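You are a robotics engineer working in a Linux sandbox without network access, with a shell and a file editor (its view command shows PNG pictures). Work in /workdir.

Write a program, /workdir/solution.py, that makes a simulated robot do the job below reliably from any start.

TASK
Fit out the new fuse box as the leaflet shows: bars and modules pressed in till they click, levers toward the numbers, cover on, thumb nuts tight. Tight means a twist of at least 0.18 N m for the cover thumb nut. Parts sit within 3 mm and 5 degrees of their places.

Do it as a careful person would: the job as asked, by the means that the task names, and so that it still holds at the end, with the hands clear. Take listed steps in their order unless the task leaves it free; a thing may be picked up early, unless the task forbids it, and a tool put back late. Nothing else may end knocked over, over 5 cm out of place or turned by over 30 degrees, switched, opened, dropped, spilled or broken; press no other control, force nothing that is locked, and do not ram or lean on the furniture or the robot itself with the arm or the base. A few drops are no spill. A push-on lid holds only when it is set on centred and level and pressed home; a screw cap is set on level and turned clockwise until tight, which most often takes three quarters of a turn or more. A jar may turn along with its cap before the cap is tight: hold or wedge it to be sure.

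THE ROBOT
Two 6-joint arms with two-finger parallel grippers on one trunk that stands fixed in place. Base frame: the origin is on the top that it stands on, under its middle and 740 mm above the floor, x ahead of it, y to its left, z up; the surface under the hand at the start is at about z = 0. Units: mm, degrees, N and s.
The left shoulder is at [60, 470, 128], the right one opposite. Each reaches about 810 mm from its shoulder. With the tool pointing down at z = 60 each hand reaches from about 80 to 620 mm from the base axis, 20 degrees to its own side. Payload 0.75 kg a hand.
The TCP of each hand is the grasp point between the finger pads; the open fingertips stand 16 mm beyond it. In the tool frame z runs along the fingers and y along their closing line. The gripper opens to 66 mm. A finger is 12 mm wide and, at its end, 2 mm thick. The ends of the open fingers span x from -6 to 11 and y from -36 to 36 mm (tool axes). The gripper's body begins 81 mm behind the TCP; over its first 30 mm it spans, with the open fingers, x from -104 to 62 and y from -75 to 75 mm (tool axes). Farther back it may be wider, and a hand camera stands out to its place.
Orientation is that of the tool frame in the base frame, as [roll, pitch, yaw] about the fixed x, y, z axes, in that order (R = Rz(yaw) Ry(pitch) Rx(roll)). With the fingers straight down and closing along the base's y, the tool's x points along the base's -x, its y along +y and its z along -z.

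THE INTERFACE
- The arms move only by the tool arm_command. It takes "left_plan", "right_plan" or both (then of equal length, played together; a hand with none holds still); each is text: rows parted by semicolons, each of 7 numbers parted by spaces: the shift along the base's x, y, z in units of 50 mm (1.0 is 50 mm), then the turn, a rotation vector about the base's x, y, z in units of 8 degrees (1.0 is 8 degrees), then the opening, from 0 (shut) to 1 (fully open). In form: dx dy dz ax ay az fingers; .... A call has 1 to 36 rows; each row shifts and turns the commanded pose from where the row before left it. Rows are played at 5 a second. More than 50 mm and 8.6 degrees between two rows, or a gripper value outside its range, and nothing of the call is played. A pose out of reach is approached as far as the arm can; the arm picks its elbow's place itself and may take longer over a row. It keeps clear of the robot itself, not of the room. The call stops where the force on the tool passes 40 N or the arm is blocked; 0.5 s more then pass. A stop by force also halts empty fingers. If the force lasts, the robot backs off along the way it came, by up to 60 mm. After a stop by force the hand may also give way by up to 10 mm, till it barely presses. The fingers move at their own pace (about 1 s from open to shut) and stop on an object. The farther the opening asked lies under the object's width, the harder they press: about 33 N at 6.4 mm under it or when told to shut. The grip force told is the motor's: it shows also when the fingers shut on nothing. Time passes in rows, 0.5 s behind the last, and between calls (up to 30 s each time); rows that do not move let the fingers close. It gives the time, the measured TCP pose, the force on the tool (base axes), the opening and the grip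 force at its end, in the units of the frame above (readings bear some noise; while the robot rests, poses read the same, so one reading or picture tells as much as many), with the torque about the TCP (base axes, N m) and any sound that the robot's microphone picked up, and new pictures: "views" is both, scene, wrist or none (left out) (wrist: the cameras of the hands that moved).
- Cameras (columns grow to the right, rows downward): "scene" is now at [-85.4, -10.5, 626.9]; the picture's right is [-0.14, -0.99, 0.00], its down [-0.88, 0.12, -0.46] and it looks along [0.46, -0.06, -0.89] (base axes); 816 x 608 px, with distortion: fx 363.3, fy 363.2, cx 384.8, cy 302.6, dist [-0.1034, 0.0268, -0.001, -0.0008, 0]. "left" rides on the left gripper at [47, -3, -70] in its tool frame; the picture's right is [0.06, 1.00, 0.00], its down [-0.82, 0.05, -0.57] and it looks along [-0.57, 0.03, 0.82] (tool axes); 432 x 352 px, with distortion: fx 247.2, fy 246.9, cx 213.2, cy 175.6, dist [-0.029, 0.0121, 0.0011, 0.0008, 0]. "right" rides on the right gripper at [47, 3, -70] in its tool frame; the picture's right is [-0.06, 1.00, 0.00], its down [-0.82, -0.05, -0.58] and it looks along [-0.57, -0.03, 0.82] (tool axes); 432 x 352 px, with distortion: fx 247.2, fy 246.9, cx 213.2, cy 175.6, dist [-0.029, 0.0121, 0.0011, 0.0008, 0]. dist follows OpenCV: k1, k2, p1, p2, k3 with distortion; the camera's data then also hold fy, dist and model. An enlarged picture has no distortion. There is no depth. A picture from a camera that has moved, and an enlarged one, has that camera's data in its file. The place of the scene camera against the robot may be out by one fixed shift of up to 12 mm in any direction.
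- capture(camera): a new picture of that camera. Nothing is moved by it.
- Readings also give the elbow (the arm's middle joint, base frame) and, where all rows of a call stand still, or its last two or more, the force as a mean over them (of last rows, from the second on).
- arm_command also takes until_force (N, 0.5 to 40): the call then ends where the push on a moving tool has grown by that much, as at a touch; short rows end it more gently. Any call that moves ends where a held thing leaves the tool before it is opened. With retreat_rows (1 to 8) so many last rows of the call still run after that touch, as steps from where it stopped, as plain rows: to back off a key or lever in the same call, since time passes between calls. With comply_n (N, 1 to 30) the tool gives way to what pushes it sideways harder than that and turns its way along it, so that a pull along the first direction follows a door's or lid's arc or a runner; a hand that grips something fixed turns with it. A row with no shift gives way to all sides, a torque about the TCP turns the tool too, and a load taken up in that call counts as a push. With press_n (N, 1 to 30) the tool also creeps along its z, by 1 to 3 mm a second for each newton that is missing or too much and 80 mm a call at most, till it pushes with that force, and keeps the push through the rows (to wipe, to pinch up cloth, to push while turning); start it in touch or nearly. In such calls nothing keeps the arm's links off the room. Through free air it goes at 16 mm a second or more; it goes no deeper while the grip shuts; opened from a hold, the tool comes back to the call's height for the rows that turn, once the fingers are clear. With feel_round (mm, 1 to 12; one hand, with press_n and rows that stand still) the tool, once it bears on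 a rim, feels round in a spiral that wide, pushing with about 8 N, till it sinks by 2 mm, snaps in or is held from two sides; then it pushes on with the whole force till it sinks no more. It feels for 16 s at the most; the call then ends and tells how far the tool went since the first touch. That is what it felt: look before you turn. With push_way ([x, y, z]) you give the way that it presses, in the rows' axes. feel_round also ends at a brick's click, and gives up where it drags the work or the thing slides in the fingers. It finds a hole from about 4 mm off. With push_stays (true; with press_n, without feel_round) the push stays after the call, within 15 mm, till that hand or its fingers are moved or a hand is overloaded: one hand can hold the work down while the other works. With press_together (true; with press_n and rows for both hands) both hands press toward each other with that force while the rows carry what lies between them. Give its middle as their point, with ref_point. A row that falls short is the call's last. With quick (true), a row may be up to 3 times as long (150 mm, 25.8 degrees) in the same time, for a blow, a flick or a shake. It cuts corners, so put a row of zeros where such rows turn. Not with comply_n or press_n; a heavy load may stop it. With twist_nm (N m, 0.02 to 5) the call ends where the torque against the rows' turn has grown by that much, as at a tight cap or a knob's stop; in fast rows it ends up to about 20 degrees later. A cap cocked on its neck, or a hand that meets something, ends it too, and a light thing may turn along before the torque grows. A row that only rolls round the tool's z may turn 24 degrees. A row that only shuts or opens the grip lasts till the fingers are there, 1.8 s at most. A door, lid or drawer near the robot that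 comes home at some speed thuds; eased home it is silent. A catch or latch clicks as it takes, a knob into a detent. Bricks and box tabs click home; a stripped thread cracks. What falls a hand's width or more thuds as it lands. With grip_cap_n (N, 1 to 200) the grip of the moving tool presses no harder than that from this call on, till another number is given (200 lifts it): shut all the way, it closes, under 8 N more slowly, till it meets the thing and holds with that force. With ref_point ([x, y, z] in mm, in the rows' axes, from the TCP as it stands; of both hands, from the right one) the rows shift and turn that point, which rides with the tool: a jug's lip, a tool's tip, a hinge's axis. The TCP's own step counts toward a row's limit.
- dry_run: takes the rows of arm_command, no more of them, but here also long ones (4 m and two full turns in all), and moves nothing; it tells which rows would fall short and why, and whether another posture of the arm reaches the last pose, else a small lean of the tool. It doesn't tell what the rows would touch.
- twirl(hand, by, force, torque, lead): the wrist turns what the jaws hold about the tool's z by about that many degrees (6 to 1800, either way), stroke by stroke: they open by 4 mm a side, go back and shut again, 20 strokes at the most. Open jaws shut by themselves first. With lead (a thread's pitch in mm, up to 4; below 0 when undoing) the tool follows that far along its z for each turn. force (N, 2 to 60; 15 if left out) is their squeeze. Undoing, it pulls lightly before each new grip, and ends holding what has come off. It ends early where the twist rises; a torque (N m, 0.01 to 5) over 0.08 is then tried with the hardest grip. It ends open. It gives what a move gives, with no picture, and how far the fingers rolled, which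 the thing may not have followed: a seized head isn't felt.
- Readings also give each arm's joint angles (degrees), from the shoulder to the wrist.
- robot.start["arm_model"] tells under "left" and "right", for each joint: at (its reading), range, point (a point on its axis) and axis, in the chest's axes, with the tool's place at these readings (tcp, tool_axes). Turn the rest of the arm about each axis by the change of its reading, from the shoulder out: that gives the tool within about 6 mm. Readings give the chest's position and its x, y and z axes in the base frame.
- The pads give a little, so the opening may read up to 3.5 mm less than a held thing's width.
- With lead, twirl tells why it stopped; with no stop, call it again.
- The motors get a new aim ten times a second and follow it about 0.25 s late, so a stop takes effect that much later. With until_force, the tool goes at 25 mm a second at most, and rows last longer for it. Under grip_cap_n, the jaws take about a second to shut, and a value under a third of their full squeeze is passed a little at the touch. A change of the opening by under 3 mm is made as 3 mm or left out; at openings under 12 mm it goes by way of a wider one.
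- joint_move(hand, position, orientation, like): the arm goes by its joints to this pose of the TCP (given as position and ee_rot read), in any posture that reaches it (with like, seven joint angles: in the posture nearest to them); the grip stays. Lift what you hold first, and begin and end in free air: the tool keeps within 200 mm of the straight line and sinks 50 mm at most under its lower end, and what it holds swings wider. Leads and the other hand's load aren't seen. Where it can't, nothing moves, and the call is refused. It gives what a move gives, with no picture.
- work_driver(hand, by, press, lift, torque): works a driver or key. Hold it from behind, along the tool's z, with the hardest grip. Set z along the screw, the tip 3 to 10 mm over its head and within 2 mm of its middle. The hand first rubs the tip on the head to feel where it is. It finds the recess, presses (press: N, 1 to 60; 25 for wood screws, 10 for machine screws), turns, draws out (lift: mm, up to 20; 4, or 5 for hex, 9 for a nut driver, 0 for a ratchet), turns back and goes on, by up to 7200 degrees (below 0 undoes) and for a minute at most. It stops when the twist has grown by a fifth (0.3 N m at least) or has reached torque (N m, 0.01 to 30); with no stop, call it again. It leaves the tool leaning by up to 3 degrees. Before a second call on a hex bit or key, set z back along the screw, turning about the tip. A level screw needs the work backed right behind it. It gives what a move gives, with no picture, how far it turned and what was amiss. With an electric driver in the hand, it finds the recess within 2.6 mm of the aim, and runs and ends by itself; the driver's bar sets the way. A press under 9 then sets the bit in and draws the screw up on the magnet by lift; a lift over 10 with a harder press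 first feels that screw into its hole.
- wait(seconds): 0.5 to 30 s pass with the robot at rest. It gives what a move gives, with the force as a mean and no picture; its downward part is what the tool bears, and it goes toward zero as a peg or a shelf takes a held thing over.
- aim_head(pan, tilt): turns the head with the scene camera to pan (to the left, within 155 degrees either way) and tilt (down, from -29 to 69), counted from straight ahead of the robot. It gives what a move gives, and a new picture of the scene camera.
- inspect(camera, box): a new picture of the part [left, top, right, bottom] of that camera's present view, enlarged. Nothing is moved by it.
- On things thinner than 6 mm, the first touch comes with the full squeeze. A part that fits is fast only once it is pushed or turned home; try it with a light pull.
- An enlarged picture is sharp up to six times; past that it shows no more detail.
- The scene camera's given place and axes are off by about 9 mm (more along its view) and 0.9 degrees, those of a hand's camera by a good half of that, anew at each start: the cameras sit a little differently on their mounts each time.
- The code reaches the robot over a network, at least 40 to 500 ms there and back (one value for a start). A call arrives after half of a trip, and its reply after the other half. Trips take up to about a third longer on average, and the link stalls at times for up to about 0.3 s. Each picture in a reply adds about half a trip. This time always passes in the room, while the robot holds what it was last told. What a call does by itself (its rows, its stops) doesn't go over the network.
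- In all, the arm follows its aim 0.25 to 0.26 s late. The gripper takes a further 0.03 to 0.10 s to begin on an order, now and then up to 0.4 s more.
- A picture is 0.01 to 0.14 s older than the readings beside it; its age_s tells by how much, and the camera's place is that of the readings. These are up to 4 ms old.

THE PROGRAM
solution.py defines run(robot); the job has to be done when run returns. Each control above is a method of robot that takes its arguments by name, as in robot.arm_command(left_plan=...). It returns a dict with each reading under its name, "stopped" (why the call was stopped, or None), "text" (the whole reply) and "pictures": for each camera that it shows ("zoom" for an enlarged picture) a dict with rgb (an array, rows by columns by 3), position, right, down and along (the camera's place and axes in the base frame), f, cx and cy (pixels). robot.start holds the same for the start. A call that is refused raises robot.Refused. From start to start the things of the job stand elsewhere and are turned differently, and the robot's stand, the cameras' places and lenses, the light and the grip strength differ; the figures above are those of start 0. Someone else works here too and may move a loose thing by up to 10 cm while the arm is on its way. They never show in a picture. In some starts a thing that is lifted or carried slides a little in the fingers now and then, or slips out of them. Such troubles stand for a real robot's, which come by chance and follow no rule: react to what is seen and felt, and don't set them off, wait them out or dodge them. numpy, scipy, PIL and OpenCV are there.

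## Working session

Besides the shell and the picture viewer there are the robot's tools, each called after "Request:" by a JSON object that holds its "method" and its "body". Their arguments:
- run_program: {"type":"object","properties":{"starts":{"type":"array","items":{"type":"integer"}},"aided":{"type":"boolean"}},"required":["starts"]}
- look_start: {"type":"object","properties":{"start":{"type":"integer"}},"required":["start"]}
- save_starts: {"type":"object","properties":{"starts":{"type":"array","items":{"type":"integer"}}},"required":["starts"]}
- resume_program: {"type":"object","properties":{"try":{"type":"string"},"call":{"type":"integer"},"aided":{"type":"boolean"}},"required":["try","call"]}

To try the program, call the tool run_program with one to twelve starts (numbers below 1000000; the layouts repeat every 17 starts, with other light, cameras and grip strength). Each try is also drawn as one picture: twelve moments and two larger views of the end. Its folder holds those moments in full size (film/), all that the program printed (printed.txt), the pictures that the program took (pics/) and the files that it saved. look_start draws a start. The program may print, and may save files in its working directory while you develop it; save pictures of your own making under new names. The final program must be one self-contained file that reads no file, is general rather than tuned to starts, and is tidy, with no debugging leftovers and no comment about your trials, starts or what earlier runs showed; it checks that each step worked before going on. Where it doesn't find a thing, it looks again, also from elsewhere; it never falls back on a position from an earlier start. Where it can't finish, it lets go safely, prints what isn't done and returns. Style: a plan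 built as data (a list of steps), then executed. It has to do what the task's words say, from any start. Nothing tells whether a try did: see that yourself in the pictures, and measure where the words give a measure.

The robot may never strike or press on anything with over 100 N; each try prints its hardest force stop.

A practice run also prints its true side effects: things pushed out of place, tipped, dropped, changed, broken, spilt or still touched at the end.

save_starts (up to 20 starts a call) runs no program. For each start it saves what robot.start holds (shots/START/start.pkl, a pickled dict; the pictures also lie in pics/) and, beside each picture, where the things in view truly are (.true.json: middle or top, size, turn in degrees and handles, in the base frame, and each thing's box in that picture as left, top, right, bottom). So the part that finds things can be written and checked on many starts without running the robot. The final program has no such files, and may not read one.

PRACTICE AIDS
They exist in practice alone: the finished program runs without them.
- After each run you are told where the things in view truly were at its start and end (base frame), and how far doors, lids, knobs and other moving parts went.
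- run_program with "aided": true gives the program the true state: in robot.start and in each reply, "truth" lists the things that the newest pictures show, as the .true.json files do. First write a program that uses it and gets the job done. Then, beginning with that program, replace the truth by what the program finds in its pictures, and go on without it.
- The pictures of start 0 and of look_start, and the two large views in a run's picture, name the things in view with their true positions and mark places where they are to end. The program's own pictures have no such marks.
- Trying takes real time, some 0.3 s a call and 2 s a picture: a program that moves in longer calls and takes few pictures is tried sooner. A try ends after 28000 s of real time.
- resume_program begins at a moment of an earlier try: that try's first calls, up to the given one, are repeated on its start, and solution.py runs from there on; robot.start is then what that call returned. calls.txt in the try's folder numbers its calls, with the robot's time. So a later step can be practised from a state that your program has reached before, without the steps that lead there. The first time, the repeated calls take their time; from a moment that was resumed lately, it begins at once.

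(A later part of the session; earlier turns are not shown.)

```bash
cd /workdir && cat src/b_shapes.py src/d_vision.py
```

```text
# ---------------------------------------------------------------------------
# Shapes: rigid things made of convex, coloured pieces
# ---------------------------------------------------------------------------

COLOURS = {"table": (178, 140, 98), "wood": (156, 116, 79), "white": (218, 216, 211), "grey": (189, 184, 177),
           "floor": (162, 157, 153), "steel": (124, 123, 120), "copper": (140, 90, 64), "brass": (170, 130, 55),
           "dark": (54, 52, 51), "red": (196, 62, 58), "yellow": (221, 190, 77), "blue": (68, 106, 176),
           "orange": (210, 124, 60), "green": (90, 152, 79), "purple": (122, 82, 154), "slate": (160, 165, 174)}
COLOUR_NAMES = list(COLOURS)


def loft(colour, *levels):
    """A convex piece through rectangles (x0, x1, y0, y1, z)."""
    return np.array([(x, y, z) for x0, x1, y0, y1, z in levels for x in (x0, x1) for y in (y0, y1)], float), colour


def block(colour, x0, x1, y0, y1, z0, z1):
    return loft(colour, (x0, x1, y0, y1, z0), (x0, x1, y0, y1, z1))


def rod(colour, x, y, radius, z0, z1, sides=16):
    angles = np.linspace(0, 2 * np.pi, sides, endpoint=False)
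    return np.array([(x + radius * np.cos(a), y + radius * np.sin(a), z) for a in angles for z in (z0, z1)]), colour


def frame(colour, x, y, outer, inner, z0, z1):
    """Four blocks round an opening; outer and inner are half lengths and half widths."""
    (a, b), (c, d) = outer, inner
    return [block(colour, x - a, x + a, y - b, y - d, z0, z1), block(colour, x - a, x + a, y + d, y + b, z0, z1),
            block(colour, x - a, x - c, y - d, y + d, z0, z1), block(colour, x + c, x + a, y - d, y + d, z0, z1)]


class Shape:
    """Planes for ray casting, and samples of the edges and faces for matching with pictures."""

    def __init__(self, pieces, spacing=2.0):
        self.pieces, self.spacing = pieces, spacing
        self.vertices = np.vstack([vertices for vertices, _ in pieces])
        self.low, self.high = self.vertices.min(0), self.vertices.max(0)
        self.middle, self.span = (self.low + self.high) / 2, size(self.high - self.low)
        self.hulls = [ConvexHull(vertices) for vertices, _ in pieces]
        planes = [np.unique(hull.equations.round(4) + 0.0, axis=0) for hull in self.hulls]
        self.planes = np.vstack(planes).astype(np.float32)
        self.first_plane = np.cumsum([0] + [len(p) for p in planes[:-1]])
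        self.plane_piece = np.repeat(np.arange(len(planes)), [len(p) for p in planes])
        self.colours = np.array([COLOUR_NAMES.index(colour) for _, colour in pieces])

    def gaps(self, points):
        """For each point and piece, how far the point lies outside it (negative inside)."""
        heights = np.asarray(points, np.float32) @ self.planes[:, :3].T + self.planes[:, 3]
        return np.maximum.reduceat(heights, self.first_plane, axis=1)

    def piece_at(self, points):
        gaps = self.gaps(points)
        return np.where(gaps.min(1) < 0, gaps.argmin(1), -1)

    def cast(self, origin, rays):
        """Where rays first meet the shape, in ray lengths (inf for a miss), and on which plane."""
        rays = np.asarray(rays, np.float32)
        depth, plane = np.full(len(rays), np.inf), np.zeros(len(rays), int)
        with np.errstate(divide="ignore", invalid="ignore"):
            ends = (np.array([self.low, self.high])[:, None] - origin) / rays
        near = np.flatnonzero(np.maximum(ends.min(0).max(1), 0) <= ends.max(0).min(1) + 1e-4)
        if len(near):
            rate = self.planes[:, :3] @ rays[near].T
            rate[np.abs(rate) < 1e-6] = 1e-6
            reach = -(self.planes[:, :3] @ np.float32(origin) + self.planes[:, 3])[:, None] / rate
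            inward, outward = np.where(rate < 0, reach, np.float32(0)), np.where(rate > 0, reach, np.float32(np.inf))
            spans = list(zip(self.first_plane, [*self.first_plane[1:], len(self.planes)]))
            enter = np.array([inward[a:b].max(0) for a, b in spans])
            enter[enter >= np.array([outward[a:b].min(0) for a, b in spans])] = np.inf
            depth[near] = enter.min(0)
            plane[near] = np.where(self.plane_piece[:, None] == enter.argmin(0), inward, -1).argmax(0)
        return depth, plane

    def sees(self, eye, points):
        """Which points on the shape are in sight from the eye."""
        return self.cast(eye, points - eye)[0] > 1.0 - 0.8 / size(points - eye)

    @cached_property
    def cloud(self):
        """Points all over the surface, for telling how near the shape comes to other things."""
        spacing = max(self.spacing, self.span / 22)
        points = [self.vertices]
        for hull in self.hulls:
            for a, b, c in hull.points[hull.simplices]:
                count = int(max(size(b - a), size(c - a), size(c - b)) / spacing * 1.5) + 1
                points.append([a + (i * (b - a) + j * (c - a)) / count for i in range(count + 1) for j in range(count + 1 - i)])
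        points = np.vstack(points)
        return points[np.unique(np.floor(points / spacing), axis=0, return_index=True)[1]]

    @cached_property
    def edges(self):
        """Points on the edges, their directions and the normals of the two faces that meet there."""
        rows = []
        for index, hull in enumerate(self.hulls):
            for a, b in zip(np.repeat(np.arange(len(hull.neighbors)), 3), hull.neighbors.ravel()):
                if a < b and size(hull.equations[a] - hull.equations[b]) > 1e-3:
                    start, end = hull.points[np.intersect1d(hull.simplices[a], hull.simplices[b])]
                    count = max(1, round(size(end - start) / self.spacing))
                    rows += [(index, *start + (end - start) * (k + 0.5) / count, *unit(end - start),
                              *hull.equations[a, :3], *hull.equations[b, :3]) for k in range(count)]
        piece, points, ways, first, second = np.split(np.array(rows), [1, 4, 7, 10], axis=1)
        cosine = np.sum(first * second, 1, keepdims=True)
        over_first = self.piece_at(points + 0.3 * unit(first * cosine - second) + 0.05 * first)
        over_second = self.piece_at(points + 0.3 * unit(second * cosine - first) + 0.05 * second)
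        other = np.maximum(over_first, over_second)
        seam = (other >= 0) & (self.colours[other] == self.colours[piece[:, 0].astype(int)])
        keep = ((over_first < 0) | (over_second < 0)) & ~seam
        return points[keep], ways[keep], np.stack([first, second], 1)[keep]

    def edges_seen(self, eye, index):
        """Which of these edge samples show as an outline or a crease from the eye."""
        points, normals = self.edges[0][index], self.edges[2][index]
        facing = np.einsum("nij,nj->ni", normals, eye - points)
        sharp = np.sum(normals[:, 0] * normals[:, 1], 1) < 0.9
        seen = (facing.max(1) > 0) & ((facing.min(1) <= 0) | sharp)
        seen[seen] = self.sees(eye, points[seen])
        return seen

    @cached_property
    def sketch(self):
        """What shows of the shape from each of many directions."""
        heights, angles = np.linspace(-0.99, 0.99, 120), np.arange(120) * np.pi * (3 - np.sqrt(5))
        directions = np.c_[np.sqrt(1 - heights ** 2)[:, None] * np.c_[np.cos(angles), np.sin(angles)], heights]
        points, ways, _ = self.edges
        sides = []
        for eye in self.middle + max(3 * self.span, 600) * directions:
            rays = RANDOM.uniform(self.low, self.high, (500, 3)) - eye
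            depth, plane = self.cast(eye, rays)
            hit = np.flatnonzero(np.isfinite(depth))
            colours = self.colours[self.plane_piece[plane]]
            share = np.bincount(colours[hit])[colours[hit]] ** -0.5
            faces = RANDOM.choice(hit, 60, p=share / share.sum())
            edges = np.arange(len(points))[::1 + len(points) // 400]
            edges = edges[self.edges_seen(eye, edges)]
            across = unit(np.cross(ways[edges], points[edges] - eye)) * (4 + self.span / 80)
            beside = np.vstack([points[edges] + across, points[edges] - across])
            beside = beside[np.isinf(self.cast(eye, beside - eye)[0])]
            edges = edges[np.linspace(0, len(edges) - 1, 70).astype(int)]
            sides.append((eye + rays[faces] * depth[faces, None], colours[faces], points[edges], ways[edges],
                          beside[np.linspace(0, len(beside) - 1, 30).astype(int)]))
        return Sketch(directions, *map(np.array, zip(*sides)))


@dataclass
class Sketch:
    """For each direction: points on the faces, points on the edges, and points just outside the outline."""
    directions: np.ndarray
    face_points: np.ndarray
    face_colours: np.ndarray
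    edge_points: np.ndarray
    edge_ways: np.ndarray
    halo_points: np.ndarray


# ---------------------------------------------------------------------------
# Pictures
# ---------------------------------------------------------------------------

def camera_pose(picture):
    axes = np.column_stack([picture["right"], picture["down"], picture["along"]])
    return pose(picture["position"], Rotation.from_matrix(axes).as_matrix())


def tone_of(rgb):
    """Colours on a scale on which a change of light is only a shift."""
    return np.log(np.asarray(rgb, np.float32) + 40.0)


PALETTE = np.array(list(COLOURS.values()), float)


@lru_cache(maxsize=None)
def colour_table(colour):
    """For each cell of the colour cube, how much it looks like a colour in light, in shade or under glare."""
    own, wooden = PALETTE[colour], COLOUR_NAMES[colour] in ("table", "wood")
    looks = [own * light * (1 + warm * (1 - light) * np.array([0.25, 0, -0.35]))
             for light in (0.5, 0.62, 0.75, 0.88, 1.0 if np.ptp(own) < 50 else 0.38) for warm in (0, 1)]
    looks += [own + glare * (250 - own) for glare in np.linspace(0, 0.2 if own.max() < 60 else 0.4, 5)]
    looks += [np.minimum(own * light, 250) for light in (1.15, 1.3)]
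    cells = tone_of(np.stack(np.meshgrid(*[np.arange(43) * 6 + 3] * 3, indexing="ij"), -1))
    vivid = 0.0 if wooden else np.ptp(tone_of(own))
    weights = np.array([[1, 1, 1], [1, 0, -1], [-1, 2, -1]]).T / (0.36, 0.07 + 0.06 * vivid, 0.06 + 0.08 * vivid)
    far = np.min([np.sum(((cells - tone_of(look)) @ weights) ** 2, -1) for look in looks], 0)
    return np.float32(1.0 / (1.0 + (far / 4.0) ** 3))


def sample(image, pixels):
    """Interpolated values of an image at an (n, m, 2) array of pixels; zero outside it."""
    return cv2.remap(image, pixels.astype(np.float32), None, cv2.INTER_LINEAR)


class View:
    """An undistorted picture, with the best guess of where its camera was.

    `things` are always pairs of a shape and its pose."""

    def __init__(self, picture, T=None):
        self.rgb = np.ascontiguousarray(picture["rgb"])
        self.height, self.width = self.rgb.shape[:2]
        self.f, self.centre = picture["f"], np.array([picture["cx"], picture["cy"]])
        self.T = camera_pose(picture) if T is None else T
        self.tone = cv2.GaussianBlur(tone_of(self.rgb), (0, 0), 0.8)
        self.colour_cells = tuple(np.moveaxis(cv2.GaussianBlur(self.rgb, (0, 0), 0.7) // 6, -1, 0))
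        self.maps = {}

    @property
    def eye(self):
        return self.T[:3, 3]

    def project(self, points):
        local = (points - self.eye) @ self.T[:3, :3]
        return self.centre + self.f * local[..., :2] / np.maximum(local[..., 2:], 1.0)

    def rays(self, pixels):
        flat = (np.asarray(pixels, float) - self.centre) / self.f
        return np.concatenate([flat, np.ones(flat.shape[:-1] + (1,))], -1) @ self.T[:3, :3].T

    def on_plane(self, pixels, height):
        rays = self.rays(pixels)
        return self.eye + rays * ((height - self.eye[2]) / np.minimum(rays[..., 2], -1e-3))[..., None]

    def shows(self, pixels, border=3):
        return np.all((pixels > border) & (pixels < np.array([self.width, self.height]) - 1 - border), -1)

    def scale(self, point):
        """Pixels to the millimetre at a point."""
        return self.f / size(point - self.eye)

    def hidden(self, points, things):
        behind = np.zeros(len(points), bool)
        for shape, T in things:
            behind |= ~shape.sees(apply(inverse(T), self.eye), apply(inverse(T), points))
        return behind

    def render(self, pixels, things):
        """For each pixel the thing that it should show (-1 for the table), its colour and its shading."""
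        rays, nearest = self.rays(pixels), np.full(len(pixels), np.inf)
        which, colours, shade = np.full(len(pixels), -1), np.zeros(len(pixels), int), np.ones(len(pixels))
        for index, (shape, T) in enumerate(things):
            depth, plane = shape.cast(apply(inverse(T), self.eye), rays @ T[:3, :3])
            front = depth < nearest
            which[front], nearest[front] = index, depth[front]
            colours[front] = shape.colours[shape.plane_piece[plane[front]]]
            shade[front] = 0.68 + 0.32 * (shape.planes[plane[front], :3] @ T[2, :3])
        return which, colours, shade

    def silhouette(self, things, grow=0):
        mask = np.zeros((self.height, self.width), np.uint8)
        for shape, T in things:
            for vertices, _ in shape.pieces:
                corners = np.clip(self.project(apply(T, vertices)), -1e4, 1e4).round().astype(np.int32)
                cv2.fillConvexPoly(mask, cv2.convexHull(corners), 1)
        return cv2.dilate(mask, np.ones((2 * grow + 1,) * 2, np.uint8)) > 0

    def likeness(self, colour):
        """How much each pixel looks like a colour, from 0 to 1."""
        if colour not in self.maps:
            self.maps[colour] = colour_table(colour)[self.colour_cells]
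        return self.maps[colour]

    @cached_property
    def ground(self):
        """1 where the bare table shows: smooth patches, of which a good part has its colour."""
        x, y = self.slopes(0.5)
        warmth = self.tone[..., 0] - self.tone[..., 2]
        smooth = np.sum(x * x + y * y, -1) < 0.045 ** 2
        smooth &= (self.likeness(0) > 0.3) | ((self.tone.min(-1) > tone_of(150)) & (warmth > -0.04))
        count, patches = cv2.connectedComponents(cv2.erode(np.uint8(smooth), np.ones((2, 2), np.uint8)), connectivity=4)
        areas = np.bincount(patches.ravel(), minlength=count)
        wooden = np.bincount(patches.ravel(), ((self.likeness(0) > 0.5) & (warmth > 0.27)).ravel(), count)
        bare = (wooden > 0.25 * areas) & (areas > 25) & (np.arange(count) > 0)
        return cv2.dilate(np.float32(bare[patches]), np.ones((3, 3), np.uint8))

    def slopes(self, blur):
        if ("slopes", blur) not in self.maps:
            smooth = cv2.GaussianBlur(self.tone, (0, 0), blur)
            self.maps["slopes", blur] = cv2.Sobel(smooth, -1, 1, 0) / 8, cv2.Sobel(smooth, -1, 0, 1) / 8
        return self.maps["slopes", blur]

    def ridges(self, blur):
        """The strength of the edges times the cosine and sine of twice their direction, spread by `blur` pixels."""
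        if ("ridges", blur) not in self.maps:
            x, y = self.slopes(0.3)
            xx, yy, xy = np.sum(x * x, -1), np.sum(y * y, -1), np.sum(x * y, -1)
            double = np.dstack([yy - xx, -2 * xy]) / (xx + yy + 0.03 ** 2)[..., None]
            double = cv2.GaussianBlur(double, (0, 0), blur) * max(1.0, 0.7 * blur)
            self.maps["ridges", blur] = double / np.maximum(size(double), 1.0)[..., None]
        return self.maps["ridges", blur]


# ---------------------------------------------------------------------------
# Fitting a shape to pictures by its edges
# ---------------------------------------------------------------------------

def agreement(step, expected, faint):
    """How much a step in tone looks like an edge with the expected step, from 0 to 1.

    Shadows change the brightness much more than the hue, so only a great step in brightness is relied on."""
    squared, brightness = np.sum(step * step, -1), expected.mean(-1, keepdims=True)
    step = step - 0.45 * step.mean(-1, keepdims=True)
    expected = expected - brightness + 0.55 * (brightness - np.clip(brightness, -0.4, 0.4))
    lean = np.sum(step * expected, -1) / (size(step) + 1e-4) - 0.35 * size(expected)
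    return squared / (squared + faint ** 2) * np.clip(0.75 + lean / 0.18, 0, 1)


class Outline:
    """The edges of a thing that a view should show, and the step in tone across each."""

    def __init__(self, view, shape, T, others=(), most=500):
        points, ways, _ = shape.edges
        index = np.flatnonzero(view.shows(view.project(apply(T, points))))
        index = index[::1 + len(index) // (3 * most)]
        index = index[shape.edges_seen(apply(inverse(T), view.eye), index)]
        index = index[~view.hidden(apply(T, points[index]), others)]
        index = index[np.unique(view.project(apply(T, points[index])) // 3 @ (1, 1000), return_index=True)[1]]
        self.view, self.index, self.local, self.ways = view, index, points[index], ways[index]
        self.place(T)
        sides = np.vstack([self.pixels + 0.7 * self.normals, self.pixels - 0.7 * self.normals])
        _, colours, shade = view.render(sides, [(shape, T), *others])
        self.steps = np.subtract(*tone_of(PALETTE[colours] * shade[:, None]).reshape(2, -1, 3))
        self.offsets = self.strengths = None

    def place(self, T):
        points = apply(T, self.local)
        self.pixels = self.view.project(points)
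        self.along = unit(self.view.project(points + self.ways @ T[:3, :3].T * 0.2) - self.pixels)
        self.normals = self.along[:, ::-1] * (1, -1)

    def search(self, T, reach):
        """Finds the candidate edges within `reach` pixels across each sample."""
        self.place(T)
        steps = np.arange(-reach - 2, reach + 2.01, 0.5)
        line = self.pixels[:, None] + steps[:, None] * self.normals[:, None]
        corner = (self.view.width - 1, self.view.height - 1)
        profile = sum(sample(self.view.tone, np.clip(line + side * self.along[:, None], 0, corner)) for side in (-1.5, 0, 1.5))
        change = (profile[:, 2:] - profile[:, :-2]) / 3
        slope = size(change)
        before, here, after = slope[:, :-4], slope[:, 2:-2], slope[:, 4:]
        peak = (here >= slope[:, 1:-3]) & (here > slope[:, 3:-1])
        self.offsets = steps[3:-3] + np.clip((after - before) / (2 * (2 * here - before - after) + 1e-6), -0.5, 0.5)
        self.strengths = peak * agreement(change[:, 2:-2], self.steps[:, None], 0.04)

    def match(self, T, spread):
        """Distances to the most likely edges, their weights, and the rates by a small move of the thing."""
        points = apply(T, self.local)
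        distance = self.offsets - np.sum((self.view.project(points) - self.pixels) * self.normals, 1)[:, None]
        weight = self.strengths * np.exp(-0.5 * (distance / spread) ** 2)
        best = (np.arange(len(points)), weight.argmax(1))
        local = (points - self.view.eye) @ self.view.T[:3, :3]
        rate = np.c_[self.normals, -np.sum(self.normals * local[:, :2], 1) / local[:, 2]] * self.view.f / local[:, 2:]
        rate = rate @ self.view.T[:3, :3].T
        return distance[best], weight[best], np.c_[rate, np.radians(np.cross(points - T[:3, 3], rate))]


@dataclass
class Fit:
    """A fitted pose, how well it is known, and the share of its edges that were found."""
    T: np.ndarray
    information: np.ndarray
    quality: float
    view: View = None


def fit_edges(view, shape, T, prior, others=(), reaches=(8, 4, 2), expected=None):
    """Moves the shape from T till its edges meet the view's. `prior` weighs the pose `expected` (T unless given)."""
    expected = T if expected is None else expected
    fit = Fit(T, np.zeros((6, 6)), 0.0)
    for stage, reach in enumerate(reaches):
        if stage % 2 == 0:
            outline = Outline(view, shape, T, others)
        if len(outline.local) < 12:
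            break
        outline.search(T, reach)
        for spread in np.geomspace(reach / 1.5, max(reach / 4, 0.8), 4):
            distance, weight, rate = outline.match(T, spread)
            scaled = weight / (0.3 * spread ** 2) / max(1.0, len(weight) / 80.0)
            information = rate.T @ (rate * scaled[:, None])
            pull = rate.T @ (scaled * distance) + prior @ difference(expected, T)
            T = moved(T, np.linalg.solve(information + prior, pull))
            fit = Fit(T, information, float(weight.mean()), view)
    return fit


def hunt(view, shape, T, prior, others=()):
    """The pose near T, within the prior's spread, whose edges agree best with the view; by a narrowing search."""
    outline = Outline(view, shape, T, others, 110)
    if len(outline.local) < 12:
        return T
    normals = outline.normals[None, :, :, None].astype(np.float32)
    factor = np.linalg.cholesky(np.linalg.inv(prior))
    pixels = np.sqrt(np.mean(np.sum(np.square(outline_rates(outline, T) @ factor), 1)))
    blurs = [blur for blur in (6.0, 4.5, 3.0) if blur < pixels / 2] + [2.4, 1.8, 1.4, 1.0, 1.0]
    moves = RANDOM.standard_normal((int(np.clip(100 * pixels, 500, 3000)), 6)) @ factor.T
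    for blur in blurs:
        slopes, seen = view.slopes(blur), view.project(apply(moved(T, moves), outline.local))
        change = sample(slopes[0], seen) * normals[:, :, 0] + sample(slopes[1], seen) * normals[:, :, 1]
        score = agreement(change, outline.steps, 0.07 / blur).mean(1) - 0.002 * np.sum(moves @ prior * moves, 1)
        best = moves[np.argsort(-score)[:16]]
        moves = np.vstack([best, np.repeat(best, 20, 0) + RANDOM.standard_normal((320, 16)) / 8 @ (best - best.mean(0))])
    return moved(T, best[0])


def outline_rates(outline, T):
    outline.search(T, 1)
    return outline.match(T, 1.0)[2]


def as_seen(view, shape, T, others):
    """The shape with only those edges that a view shows well, each just where it shows it."""
    outline, twin = Outline(view, shape, T, others, 2000), copy.copy(shape)
    if len(outline.local):
        outline.search(T, 2)
        distance, weight, rate = outline.match(T, 1.5)
        points = outline.local + (rate[:, :3] * (distance / size(rate[:, :3]) ** 2)[:, None]) @ T[:3, :3]
        if np.sum(weight > 0.35) > 40:
            twin.edges = tuple(values[weight > 0.35] for values in (points, outline.ways, shape.edges[2][outline.index]))
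    return twin


def balanced(shares, amounts):
    """A mean of the colours' shares that is low where one colour is missing, even a rare one."""
    weights = np.sqrt(amounts) + 1e-6
    return np.exp(np.sum(weights * np.log(shares + 0.1), 0) / weights.sum(0)) - 0.1


def colour_match(view, shape, T, others=()):
    """How far the thing's pixels have its colours."""
    corners = view.project(apply(T, shape.vertices))
    pixels = RANDOM.uniform(corners.min(0), corners.max(0), (1500, 2))
    pixels = pixels[view.shows(pixels)]
    which, colours, _ = view.render(pixels, [(shape, T), *others])
    found, amounts = np.unique(colours[which == 0], return_counts=True)
    shares = [sample(view.likeness(colour), pixels[None, (which == 0) & (colours == colour)]).mean() for colour in found]
    return float(balanced(np.array(shares), amounts)) if shares else 0.0


def sight(view, shape, T, prior, others=(), tries=1):
    """Finds the shape near T. Further tries start from the best so far."""
    best = Fit(T, np.zeros((6, 6)), -1.0)
    for attempt in range(tries):
        fit = fit_edges(view, shape, hunt(view, shape, best.T, prior * (1, 3)[attempt % 2], others), prior, others, (4, 2, 2), T)
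        best = max(best, fit, key=lambda fit: fit.quality)
    return best


# ---------------------------------------------------------------------------
# Searching a picture for a thing that rests on the table
# ---------------------------------------------------------------------------

TABLE_LOW, TABLE_HIGH = np.array([-40.0, -1000.0]), np.array([700.0, 1000.0])


def resemblance(view, shape, poses, allowed, blur, with_edges=True):
    """How well the shape matches the colours and edges of the allowed pixels at each of many poses."""
    def mean(values, pixels, among=True):
        usable = sample(allowed, pixels) * among
        amount = np.sum(0.25 * among + 0.75 * usable, 1)
        return np.sum(values * usable, 1) / (amount + 1e-6), amount

    sketch = shape.sketch
    eyes = apply(inverse(poses), view.eye[None])[:, 0]
    side = np.argmax(unit(eyes - shape.middle) @ sketch.directions.T, 1)
    faces, halo = (view.project(apply(poses, points[side])) for points in (sketch.face_points, sketch.halo_points))
    solid = 1 - 0.85 * sample(view.ground, faces)
    shares = [mean(sample(view.likeness(colour), faces) * (1 if COLOUR_NAMES[colour] == "wood" else solid), faces,
                   sketch.face_colours[side] == colour) for colour in np.unique(shape.colours)]
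    score = balanced(*np.swapaxes(shares, 0, 1)) * (0.3 + 0.7 * np.sqrt(mean(sample(view.ground, halo), halo)[0]))
    if not with_edges:
        return score
    pixels = view.project(apply(poses, sketch.edge_points[side]))
    x, y = np.moveaxis(unit(view.project(apply(poses, (sketch.edge_points + sketch.edge_ways)[side])) - pixels), -1, 0)
    ridges = sample(view.ridges(blur), pixels)
    return score * (0.25 + mean(np.maximum(ridges[..., 0] * (x * x - y * y) + ridges[..., 1] * 2 * x * y, -0.2), pixels)[0])


def guesses(view, kind, allowed, effort):
    """Random poses on the table that put the thing's telling colour on pixels of that colour."""
    colour, sketch = COLOUR_NAMES.index(kind.colour), kind.shape.sketch
    rows, columns = np.nonzero(view.likeness(colour) * allowed * (1 - view.ground) > 0.3)
    pixels = np.c_[columns, rows]
    ground = view.on_plane(pixels, kind.shape.high[2] / 2)[:, :2]
    pixels = pixels[np.all((ground > TABLE_LOW) & (ground < TABLE_HIGH), 1)]
    if not len(pixels):
        return np.zeros((0, 4, 4))
    count = effort * min(9000, 600 + 8 * len(pixels))
    poses = turn(2, RANDOM.uniform(-kind.swing, kind.swing, count)) @ kind.rests[RANDOM.integers(len(kind.rests), size=count)]
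    own = sketch.face_points[sketch.face_colours == colour]
    points = apply(poses, own[RANDOM.integers(len(own), size=count), None])[:, 0]
    return pose(view.on_plane(pixels[RANDOM.integers(len(pixels), size=count)], points[:, 2]) - points) @ poses


def distinct(kind, poses, scores, count, apart):
    """The best poses, leaving out those that differ from a better one by less than `apart` of the thing's size."""
    marks = apply(poses, np.array([kind.shape.low, kind.shape.high, kind.shape.middle]))
    marks = marks[:, 2 * (len(kind.symmetries) > 2):].reshape(len(poses), -1)
    scores, chosen = scores.copy(), []
    while len(chosen) < count and scores.max() > -1:
        chosen.append(scores.argmax())
        scores[size(marks - marks[chosen[-1]]) < apart * kind.shape.span] = -1
    return poses[chosen]


def search(view, kind, taken, effort=1):
    """The most likely poses of a thing on the table, best first, where none of the things taken hides it."""
    shape, allowed = kind.shape, np.float32(~view.silhouette(taken))
    poses = guesses(view, kind, allowed, effort)
    if not len(poses):
        return poses
    blur = max(1.0, round(shape.span * view.scale(poses[:, :3, 3].mean(0)) / 40))
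    poses = poses[np.argsort(-resemblance(view, shape, poses, allowed, blur, False))[:3000 * effort]]
    poses = distinct(kind, poses, resemblance(view, shape, poses, allowed, blur), 80 * effort, 0.2)
    for step, survivors in ((0.06, 60), (0.05, 40), (0.035, 28), (0.025, 18), (0.015, 12), (0.01, 4)):
        x, y, yaw = RANDOM.standard_normal((3, len(poses), 16)) * step * (np.arange(16) > 0)
        middles = pose(apply(poses, shape.middle[None]))
        tried = middles @ shift(x * shape.span * 0.7, y * shape.span * 0.7) @ turn(2, yaw * min(kind.swing, 150))
        tried = tried @ inverse(middles) @ poses[:, None]
        scores = resemblance(view, shape, tried.reshape(-1, 4, 4), allowed, blur if step > 0.02 else max(1.0, blur / 2))
        scores = scores.reshape(-1, 16)
        poses = distinct(kind, tried[np.arange(len(poses)), scores.argmax(1)], scores.max(1), survivors * effort, 0.15)
    return poses
```

```bash
cd /workdir/runs; for s in 52 55; do echo "== $s"; grep -vE '^\S+ +(load|base|calibration|find|survey|at|loose) ' 028_start$s/log.txt | cut -c1-220 | head -90; done
```

```text
== 52
1 c8 t6 find steel 0.46 2
2 c12 t6 find slate 0.57 1
3 c13 t6 find blue 0.72 1
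4 c14 t6 find green 0.62 1
5 c15 t6 find red 0.64 1
6 c18 t6 find yellow 0.44 1
7 c20 t6 find blue 0.57 1
8 c24 t6 find orange 0.58 1
9 c27 t6 find green 0.53 1
10 c29 t6 find purple 0.62 1
11 c31 t6 find dark 0.59 1
12 c34 t6 find white 0.66 1
13 c37 t6 find dark 0.57 1
14 c40 t6 find dark 0.56 1
15 c40 t6 survey -23.20 2
16 c42 t46 survey 42.00 3
17 c44 t50 survey -42.00 3
18 c48 t59 calibration 0.51 0.36 [  5.1 -30.9  -2.5  -1.5  -3.5  -3.2]
19 c50 t62 calibration 0.53 0.32 [-10.9   0.3  -5.7   0.3  -0.1  -0.5]
20 c52 t66 calibration 0.49 0.44 [-0.3 -1.5 -0.5 -0.1 -0.4  0.3]
21 c54 t70 calibration 0.47 0.44 [ 1.9 -1.8  0.5 -0.2 -0.2  0.1]
22 c56 t77 calibration 0.49 0.48 [-1.6 -1.5  0.5 -0.1  0.  -0.2]
23 c58 t80 calibration 0.50 0.42 [ 0.1 -0.1 -0.1 -0.1 -0.4 -0. ]
24 c60 t83 calibration 0.45 0.50 [-1.7 -1.2 -0.2 -0.2  0.2  0. ]
25 c62 t87 calibration 0.53 0.45 [ 0.   0.3  0.3  0.  -0.3 -0. ]
26 c65 t100 calibration 0.56 0.48 [  6.1 -11.   -8.2  -0.6   3.2  -2.3]
27 c67 t106 calibration 0.54 0.37 [-0.2  0.7  0.5  0.2 -0.4 -0.1]
28 c69 t110 calibration 0.53 0.37 [-0.5  0.8  0.8  0.4  0.3 -0. ]
29 c71 t114 calibration 0.53 0.43 [ 0.1  1.8 -1.   0.1  0.7 -0.2]
30 c73 t122 calibration 0.54 0.42 [1.3 2.2 0.9 0.8 0.4 0.3]
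31 c75 t128 calibration 0.56 0.42 [-0.8 -0.3 -0.1  0.  -0.3  0.1]
32 c77 t131 calibration 0.52 0.44 [-0.1 -0.1  0.4  0.2  0.1  0.1]
33 c79 t136 calibration 0.49 0.32 [-1.4  1.7  0.7  0.7  0.3  0.1]
34 c80 t140 calibrated [ 10.6  -4.9   0.2  11.   -7.   -0.3  -0.5   0.1  -0.3   1.6  -0.3   0.3  -2.4   2.3  -1.2  11.8   1.8 -11.8  -0.1  -0.4  -0.1   0.6   1.1   0.1   0.8   0.2   0.1  -0.7  -2.3  -2.2   0.5  -5.5  -1.
35 c82 t140 find slate 0.56 1
36 c83 t140 find blue 0.73 1
37 c84 t140 find green 0.61 1
38 c86 t140 find red 0.65 1
39 c88 t140 find yellow 0.43 1
40 c90 t140 find blue 0.57 1
41 c92 t140 find orange 0.57 1
42 c94 t140 find green 0.53 1
43 c96 t140 find purple 0.61 1
44 c98 t140 find dark 0.60 1
45 c100 t140 find white 0.65 1
46 c101 t140 find dark 0.58 1
47 c102 t140 find dark 0.56 1
48 c102 t140 survey -23.20 2
49 c104 t159 survey 42.00 3
50 c106 t162 survey -42.00 3
51 c108 t165 STATE prep call 108
52 c108 t165 leg neutral bar right 37 18.23 False [ 125.1 -164.     0. ] [0. 0. 1.]
53 c110 t171 loose neutral bar 0.60 0.60 0.82 [ 2.6 -0.5  0.9  0.5  0.2 -0. ]
54 c112 t175 at 28 [ 1.4 -0.8  0.3 -0.1 -0.1 -0.3] [-0.1, 0.7, 1.2]
55 c113 t175 loose neutral bar 0.57 0.58 0.87 [-0.4  0.2 -0.2 -0.2 -0.2  0.1]
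56 c114 t177 at 10 [ 0.1 -0.2  0.3 -0.2  0.1 -0. ] [0.1, 1.0, 2.0]
57 c115 t177 loose neutral bar 0.59 0.59 0.81 [-0.3 -0.4  0.2 -0.  -0.   0. ]
58 c116 t179 at 0 [-0.4  0.3  0.3  0.1  0.  -0.1] [0.2, 0.6, 0.9]
59 c118 t181 loose neutral bar 0.59 0.59 0.84 [-0.3  1.5  0.1 -0.   0.  -0.1]
60 c118 t181 grip [ 1.1 -1.1  0.5  0.  -0.1  0.1]
61 c120 t183 load 0.59 0.60 60.80 [-0.2  0.  -0.3  0.1  0.3 -0.1]
62 c122 t185 load 0.73 0.70 60.80 [-0.1  0.1  0.1  0.1 -0.2  0. ]
63 c124 t191 load 0.57 0.68 60.80 [ 0.7 -0.  -0.5  0.   6.4  0.1]
64 c126 t196 down [-0.2  1.6  1.8  0.7 -0.2 -0.1] [-0.9, -5.3, 12.7]
65 c130 t199 loose neutral bar 0.06 0.11 0.21 [  2.1  -8.1   0.1   0.1  -0.1 -10.9]
66 c130 t199 TROUBLE neutral bar it is not where it was seen
67 c134 t206 find steel 0.47 2
68 c134 t206 follow True [0. 0. 0. 0. 0. 0.]
69 c136 t206 find slate 0.56 1
70 c139 t206 find blue 0.15 1
71 c140 t206 find green 0.61 1
72 c141 t206 find red 0.66 1
73 c143 t206 find yellow 0.44 1
74 c145 t206 find blue 0.57 1
75 c147 t206 find orange 0.57 1
76 c149 t206 find green 0.52 1
77 c151 t206 find purple 0.61 1
78 c152 t206 find dark 0.59 1
79 c154 t206 find white 0.65 1
80 c155 t206 find dark 0.58 1
81 c156 t206 find dark 0.55 1
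82 c157 t206 find blue 0.01 2
83 c158 t206 find blue 0.01 3
84 c158 t206 again -23.20 ['neutral bar']
85 c162 t227 find blue 0.14 1
86 c164 t227 find blue 0.13 2
87 c166 t227 find blue 0.12 3
88 c166 t227 again 42.00 ['neutral bar']
89 c168 t235 find blue 0.00 1
90 c168 t235 find blue 0.00 2
== 55
1 c9 t6 find steel 0.41 2
2 c13 t6 find slate 0.56 1
3 c14 t6 find blue 0.74 1
4 c15 t6 find green 0.76 1
5 c18 t6 find red 0.55 1
6 c20 t6 find yellow 0.51 1
7 c22 t6 find blue 0.57 1
8 c26 t6 find orange 0.57 1
9 c28 t6 find green 0.53 1
10 c30 t6 find purple 0.57 1
11 c33 t6 find dark 0.61 1
12 c37 t6 find white 0.60 1
13 c41 t6 find dark 0.51 1
14 c44 t6 find dark 0.47 1
15 c44 t6 survey -24.70 2
16 c46 t61 survey 42.00 3
17 c48 t66 survey -42.00 3
18 c52 t76 calibration 0.55 0.46 [  9.  -19.9 -15.7   0.1  -0.8   1.6]
19 c54 t80 calibration 0.54 0.41 [1.7 0.5 0.1 0.1 0.4 0.4]
20 c56 t84 calibration 0.53 0.44 [ 1.5 -0.4  1.3 -0.1 -0.3  0. ]
21 c58 t88 calibration 0.52 0.48 [ 1.4 -1.8  1.1 -0.2  0.   0.1]
22 c60 t94 calibration 0.49 0.36 [-3.5 -0.3  1.2  0.1  0.2 -0.4]
23 c62 t100 calibration 0.56 0.43 [-0.6  0.2  0.1 -0.2  0.1 -0. ]
24 c64 t104 calibration 0.51 0.24 [-1.   0.9 -0.   0.3 -0.1 -0.2]
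25 c66 t108 calibration 0.56 0.40 [-0.9  0.3 -0.2 -0.   0.2 -0. ]
26 c69 t122 calibration 0.57 0.46 [-11.1  17.9  -4.2   3.7   2.4  -2.8]
27 c71 t127 calibration 0.59 0.39 [-0.8 -1.1 -1.4 -0.3  1.2 -0.3]
28 c73 t133 calibration 0.54 0.48 [-3.4 -2.4 -1.  -0.3  0.6  0.3]
29 c75 t140 calibration 0.53 0.35 [-0.2  1.5  0.8  0.8  0.5  0.2]
30 c78 t152 calibration 0.58 0.44 [-0.6  1.3  0.4  0.2  0.3 -0.1]
31 c80 t155 calibration 0.59 0.47 [ 0.1  0.4  0.3  0.3 -0.3 -0. ]
32 c82 t160 calibration 0.56 0.50 [-0.   1.1 -0.6  0.4 -1.4  0.1]
33 c84 t165 calibration 0.49 0.42 [-0.2  0.5  0.3  0.3 -0.   0.2]
34 c85 t170 calibrated [ 13.   -0.8  -0.1  12.2 -13.1  -5.9  -0.3  -0.    0.1   0.1  -0.2  -0.   -0.8   0.5   1.9   3.9  -5.7 -13.4  -0.4   0.2  -0.4   0.2   0.4  -0.7   1.    0.1   0.4  -3.4   0.8  -1.5   6.    2.2  -1.
35 c87 t170 find slate 0.56 1
36 c88 t170 find blue 0.76 1
37 c89 t170 find green 0.75 1
38 c91 t170 find red 0.55 1
39 c93 t170 find yellow 0.51 1
40 c95 t170 find blue 0.59 1
41 c97 t170 find orange 0.55 1
42 c99 t170 find green 0.54 1
43 c101 t170 find purple 0.58 1
44 c103 t170 find dark 0.64 1
45 c105 t170 find white 0.61 1
46 c106 t170 find dark 0.51 1
47 c107 t170 find dark 0.44 1
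48 c107 t170 survey -24.70 2
49 c109 t196 survey 42.00 3
50 c111 t200 survey -42.00 3
51 c113 t203 STATE prep call 113
52 c113 t203 leg neutral bar left 2 35.69 False [ 93.2 197.7   7. ] [0. 1. 0.]
53 c115 t212 loose neutral bar 0.51 0.52 0.73 [ 3.8  1.3 -1.  -0.2  0.3  0.6]
54 c116 t215 at 28 [ 0.3  2.  -0.4 -0.1 -0.5  0.4] [0.6, -0.3, 1.9]
55 c117 t215 loose neutral bar 0.51 0.51 0.83 [ 0.  -0.7  1.   0.2  0.2 -0.2]
56 c120 t221 at 10 [-0.2  0.7  0.9  0.2  0.3 -0.1] [-4.6, 3.1, 0.2]
57 c121 t221 loose neutral bar 0.56 0.56 0.84 [ 0.2 -0.1  0.8 -0.4 -0.3  0.4]
58 c122 t223 at 0 [ 0.4 -0.6 -0.1 -0.1 -0.1  0. ] [5.6, -4.8, -0.3]
59 c123 t223 loose neutral bar 0.58 0.58 0.86 [ 0.1 -0.1  0.1 -0.2  0.   0. ]
60 c123 t223 grip [-0.6  0.1 -0.3 -0.2 -0.   0. ]
61 c125 t226 load 0.60 0.61 21.80 [ 0.8  0.2 -0.5 -0.6  0.7 -0.2]
62 c127 t228 load 0.82 0.83 21.80 [-0.1  0.   0.2 -0.1 -0.1  0.1]
63 c129 t237 load 0.73 0.73 21.80 [-0.1  0.1  0.2 -0.1 -0.   0.1]
64 c131 t242 down [ 0.4 -0.9 -0.1 -0.2 -0.1  0. ] [-1.6, 4.1, 19.0]
65 c135 t247 loose neutral bar 0.56 0.56 0.82 [-0.5 -1.2 -0.6  0.1 -0.4  0.2]
66 c136 t249 leg neutral bar left 37 30.10 False [ 99.3 209.5   0. ] [0. 0. 1.]
67 c138 t254 loose neutral bar 0.53 0.51 0.78 [-0.9  1.  -0.2 -0.1 -0.2 -0.3]
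68 c140 t259 at 28 [ 0.2  1.2 -0.4  0.1  0.   0.2] [1.0, 1.9, 0.0]
69 c141 t259 loose neutral bar 0.54 0.54 0.87 [-0.1 -0.2 -0.3  0.1 -0.1  0.4]
70 c144 t265 at 10 [-0.1  0.5 -0.7  0.5 -0.2 -0.2] [0.0, 0.5, 0.5]
71 c145 t265 loose neutral bar 0.49 0.49 0.90 [ 0.1 -0.  -0.4  0.   0.  -0. ]
72 c148 t270 at 0 [-0.1 -0.8 -0.1 -0.2 -0.1 -0.1] [-0.5, -1.8, -0.4]
73 c150 t272 loose neutral bar 0.51 0.51 0.86 [ 0.2 -0.1  0.1 -0.  -0.1  0.1]
74 c150 t272 grip [ 0.2 -0.1  0.2  0.3 -0.1 -0.1]
75 c152 t275 load 0.52 0.53 60.80 [1.7 0.4 0.  0.2 1.3 0.1]
76 c154 t278 load 0.80 0.81 60.80 [ 0.  -0.1  0.1 -0.3  0.  -0.3]
77 c156 t285 load 0.59 0.66 60.80 [-0.3  0.   0.   0.  -0.5 -0.1]
78 c158 t290 down [ 0.7 -1.1 -1.3 -0.6 -0.2 -0. ] [-0.6, 3.6, 10.8]
79 c162 t295 loose neutral bar 0.54 0.54 0.82 [-0.2 -2.  -0.7 -0.6 -0.3  0.2]
80 c163 t297 leg neutral bar left 30 15.66 False [356.1 -38.2   0. ] [0. 0. 1.]
81 c165 t305 loose neutral bar 0.69 0.69 0.43 [0.8 1.4 0.1 0.1 0.2 0.5]
82 c166 t308 at 28 [-0.9 -1.2 -0.3 -0.   0.5 -0.2] [0.1, -0.7, 1.5]
83 c167 t308 loose neutral bar 0.66 0.68 0.63 [-0.5 -0.4 -1.1  0.2  0.1  0.2]
84 c169 t312 at 10 [ 0.4  0.7 -0.3  0.1  0.1 -0. ] [-0.8, -1.5, -1.5]
85 c170 t312 loose neutral bar 0.65 0.64 0.69 [-0.1 -0.1  0.2  0.1  0.1 -0.1]
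86 c171 t314 at 0 [-0.4  0.   0.9 -0.3  0.3  0.3] [-0.5, -0.3, 2.1]
87 c173 t316 loose neutral bar 0.63 0.63 0.68 [ 0.3 -0.4 -0.8 -0.1  0.2 -0.1]
88 c173 t316 grip [-0.9 -0.5  1.7  0.1 -0.6  0.4]
89 c175 t319 load 0.62 0.63 60.80 [ 1.2  0.4  0.2 -0.3 -0.9  0.3]
90 c177 t321 load 0.74 0.73 60.80 [ 0.   0.   0.7 -0.   1.  -0.1]
```

```bash
cd /workdir; cat lib.py; cat crop.py; cat mont.py
```

```text
"""dev: load the sources into one namespace"""
import os;os.environ['OPENBLAS_NUM_THREADS']='1'
import glob,pickle,time,sys
for f in sorted(glob.glob('/workdir/src/*.py')): exec(compile(open(f).read(),f,'exec'))
from mont import mont
cv2.setNumThreads(1)
np.set_printoptions(suppress=True,linewidth=2000,precision=2)
def draw(view,things,scale=2,crop=None,others=(),r=12):
    im=cv2.resize(view.rgb[:,:,::-1],None,fx=scale,fy=scale,interpolation=cv2.INTER_CUBIC)
    for k,(sh,T) in enumerate(things):
        o=Outline(view,sh,T,[t for t in things if t[1] is not T]+list(others),5000)
        for u,v in (o.pixels+0.5)*scale-0.5: cv2.circle(im,(int(u*16),int(v*16)),r,[(255,0,255),(0,255,0),(255,128,0),(0,0,255)][k%4],-1,cv2.LINE_AA,4)
    if crop is not None:
        sh,T=things[0];uv=view.project(apply(T,sh.vertices))*scale;a=np.maximum(uv.min(0)-crop,0).astype(int);b=(uv.max(0)+crop).astype(int)
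        im=im[a[1]:b[1],a[0]:b[0]]
    return im
def oldlog(s): return pickle.load(open(sorted(glob.glob(f'/workdir/runs/0[01]?_start{s}/log.pkl'))[-1],'rb'))
KINDS={s.name:s.kind for s in PLAN}
TN={'neutral terminal bar':['neutral bar'],'earth terminal bar':['earth bar'],'main switch':['main switch'],'earth leakage switch':['earth leakage switch'],'blank module':['blank module'],'fuse box cover':['cover'],
    'circuit breaker':[c+' breaker' for c in ('yellow','blue','orange','green','purple')],'cover thumb nut':['first thumb nut','second thumb nut'],'fuse box base':['base'],'fuse box leaflet':['leaflet']}
KINDS['base']=BASE;KINDS['leaflet']=LEAFLET
def truth_poses(truth):
    out={};cnt={}
    for t in truth:
        if t['name'] not in TN: continue
        k=cnt.get(t['name'],0);cnt[t['name']]=k+1;n=TN[t['name']][k];kind=KINDS[n];x,y,z=t['centre'];yaw=t['yaw']
        if t['tilt']<45: T=shift(x,y,t['foot_top_z'][0])@turn(2,yaw)
        elif 'bar' in n: T=shift(x,y,z)@turn(2,yaw)@turn(0,90)@shift(z=-11.5)
        else: T=shift(x,y,z)@turn(2,yaw+180)@turn(1,-90)@shift(z=-t['size'][2]/2)
        out[n]=T
    return out
class FakeRobot:
    def __init__(s,n):
        d=glob.glob(f'/workdir/runs/01[23]_start{n}')[0];s.S=pickle.load(open(d+'/survey.pkl','rb'));s.start=s.S['start'];s.big=cv2.imread(d+'/big.jpg')[:,:,::-1];s.n=0
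        s.arms=[Arm(s,h) for h in('left','right')]
        for a in s.arms: a.reply=s.S['reply']
        s.truth=truth_poses(s.start['truth'])
    def inspect(s,camera,box):
        s.n+=1
        if box[2]-box[0]>800: return {'pictures':{'zoom':s.S['full']}}
        c=s.start['pictures']['scene'];Kb=s.S['Kb'];l,t,r,b=box
        p=cv2.undistortPoints(np.array([[[l,t],[r,t],[l,b],[r,b]]],float),np.array([[c['f'],0,c['cx']],[0,c['f'],c['cy']],[0,0,1]]),c['dist'],P=Kb)[:,0] if 0 else cv2.undistortPoints(np.array([[l,t],[r,t],[l,b],[r,b]],float)[:,None],np.array([[c['f'],0,c['cx']],[0,c['f'],c['cy']],[0,0,1]]),c['dist'],P=Kb)[:,0]
        lo,hi=p.min(0),p.max(0);k=816/(hi-lo)[0]
        im=cv2.warpAffine(s.big,np.array([[k,0,-lo[0]*k],[0,k,-lo[1]*k]]),(816,606))
        return {'pictures':{'zoom':dict(s.S['full'],rgb=im,f=Kb[0,0]*k,cx=(Kb[0,2]-lo[0])*k,cy=(Kb[1,2]-lo[1])*k)}}
SURV=[34,36,38,40,41,42,44,47,48,50]
NOTE={'n':0,'robot':None,'quiet':False}
def note(*a,view=None,draw=None,**k):
    NOTE['n']+=1;r=NOTE['robot']
    line=' '.join(('%.2f'%x if isinstance(x,float) else str(np.round(x,1)) if isinstance(x,np.ndarray) else str(x)) for x in a)
    if r is None:
        if not NOTE['quiet']: print(line)
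        return
    with open('log.txt','a') as f: f.write('%d c%d t%.0f %s\n'%(NOTE['n'],r.calls,r.time,line))
    if view is not None:
        cv2.imwrite('n%04d.jpg'%NOTE['n'],globals()['draw'](view,draw or [],2,r=12),[cv2.IMWRITE_JPEG_QUALITY,85])
        pickle.dump(dict(png=cv2.imencode('.png',view.rgb)[1],f=view.f,centre=view.centre,T=view.T,poses=[T for _,T in draw or []]),open('n%04d.pkl'%NOTE['n'],'wb'))
def noted(path):
    d=pickle.load(open(path,'rb'));v=View(dict(rgb=cv2.imdecode(d['png'],1),f=d['f'],cx=d['centre'][0],cy=d['centre'][1]),d['T']);return v,d['poses']
class Spy:
    """counts calls, keeps truth"""
    def __init__(s,robot): s._r=robot;s.calls=0;s.time=robot.start.get('time_s',0);s.start=robot.start;s.Refused=robot.Refused;NOTE['robot']=s
    def __getattr__(s,n):
        def call(**k):
            out=getattr(s._r,n)(**k);s.calls+=1;s.time=out.get('time_s',s.time)
            if 'text' in out and n!='inspect':
                with open('replies.txt','a') as f: f.write('c%d %s %s\n%s\n'%(s.calls,n,{a:(b if not isinstance(b,str) else b.count(';')+1) for a,b in k.items()},out['text']))
            return out
        return call
    def truth(s,cam='scene'): return truth_poses(s.capture(camera=cam).get('truth',[]))
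def save(job,tag):
    t=job.table;r=NOTE['robot']
    S=dict(arms=[dict(offsets=a.offsets,shoulder=a.shoulder,mount=a.mount,read_mount=a.read_mount,opening=a.opening,lead=a.lead,reply={k:v for k,v in a.reply.items() if k!='pictures'},
        load=a.load and (PLAN.index(a.load.step),a.load.step.kind.grips.index(a.load.grip),a.load.in_hand)) for a in job.arms],start=r.start,
        table=dict(correction=t.correction,base=t.base,leaflets=t.leaflets,clutter=t.clutter,pan=t.pan,tilt=t.tilt,pans=t.pans),loose={PLAN.index(s):T for s,T in t.loose.items()},seated=[PLAN.index(s) for s in t.seated],
        calls=r.calls,seen_base=getattr(job,'seen_base',None))
    pickle.dump(S,open(f'state_{tag}.pkl','wb'));note('STATE',tag,'call',r.calls)
def restore(robot,path):
    S=pickle.load(open(path,'rb'));robot.start=S['start'];robot.calls=S['calls'];job=Job(robot)
    for a,d in zip(job.arms,S['arms']):
        a.__dict__.update(d)
        if d['load']: st=PLAN[d['load'][0]];a.load=Load(st,st.kind.grips[d['load'][1]],d['load'][2],st.kind.shape)
    job.table.__dict__.update(S['table']);job.table.loose={PLAN[k]:T for k,T in S['loose'].items()};job.table.seated=[PLAN[k] for k in S['seated']];job.seen_base=S['seen_base']
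    return job
from lib import *
# crop.py out scale cols  file:shape ...   raw and overlay crops round the first drawn thing
def both(path,shape,scale,k=0,margin=14):
    v,P=noted(path);T=P[k]
    a=draw(v,[(shape,T)],scale,crop=margin*scale,r=14);uv=v.project(apply(T,shape.vertices))*scale
    im=cv2.resize(v.rgb[:,:,::-1],None,fx=scale,fy=scale,interpolation=cv2.INTER_CUBIC);lo=np.maximum(uv.min(0)-margin*scale,0).astype(int);hi=(uv.max(0)+margin*scale).astype(int)
    return np.hstack([im[lo[1]:hi[1],lo[0]:hi[0]],a])
def row(ims):
    h=max(i.shape[0] for i in ims);return np.hstack([np.pad(i,((0,h-i.shape[0]),(0,4),(0,0))) for i in ims])
def col(ims):
    w=max(i.shape[1] for i in ims);return np.vstack([np.pad(i,((0,4),(0,w-i.shape[1]),(0,0))) for i in ims])
import sys,cv2,numpy as np
def mont(files,out,cols=2,scale=1.0):
    ims=[cv2.imread(f) if isinstance(f,str) else f for f in files]
    ims=[cv2.resize(i,None,fx=scale,fy=scale,interpolation=cv2.INTER_AREA if scale<1 else cv2.INTER_CUBIC) for i in ims]
    h=max(i.shape[0] for i in ims);w=max(i.shape[1] for i in ims)
    rows=(len(ims)+cols-1)//cols
    M=np.zeros((rows*h,cols*w,3),np.uint8)
    for k,i in enumerate(ims):
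        M[k//cols*h:k//cols*h+i.shape[0],k%cols*w:k%cols*w+i.shape[1]]=i
    cv2.imwrite(out,M)
if __name__=='__main__':
    mont(sys.argv[4:],sys.argv[1],int(sys.argv[2]),float(sys.argv[3]))
```

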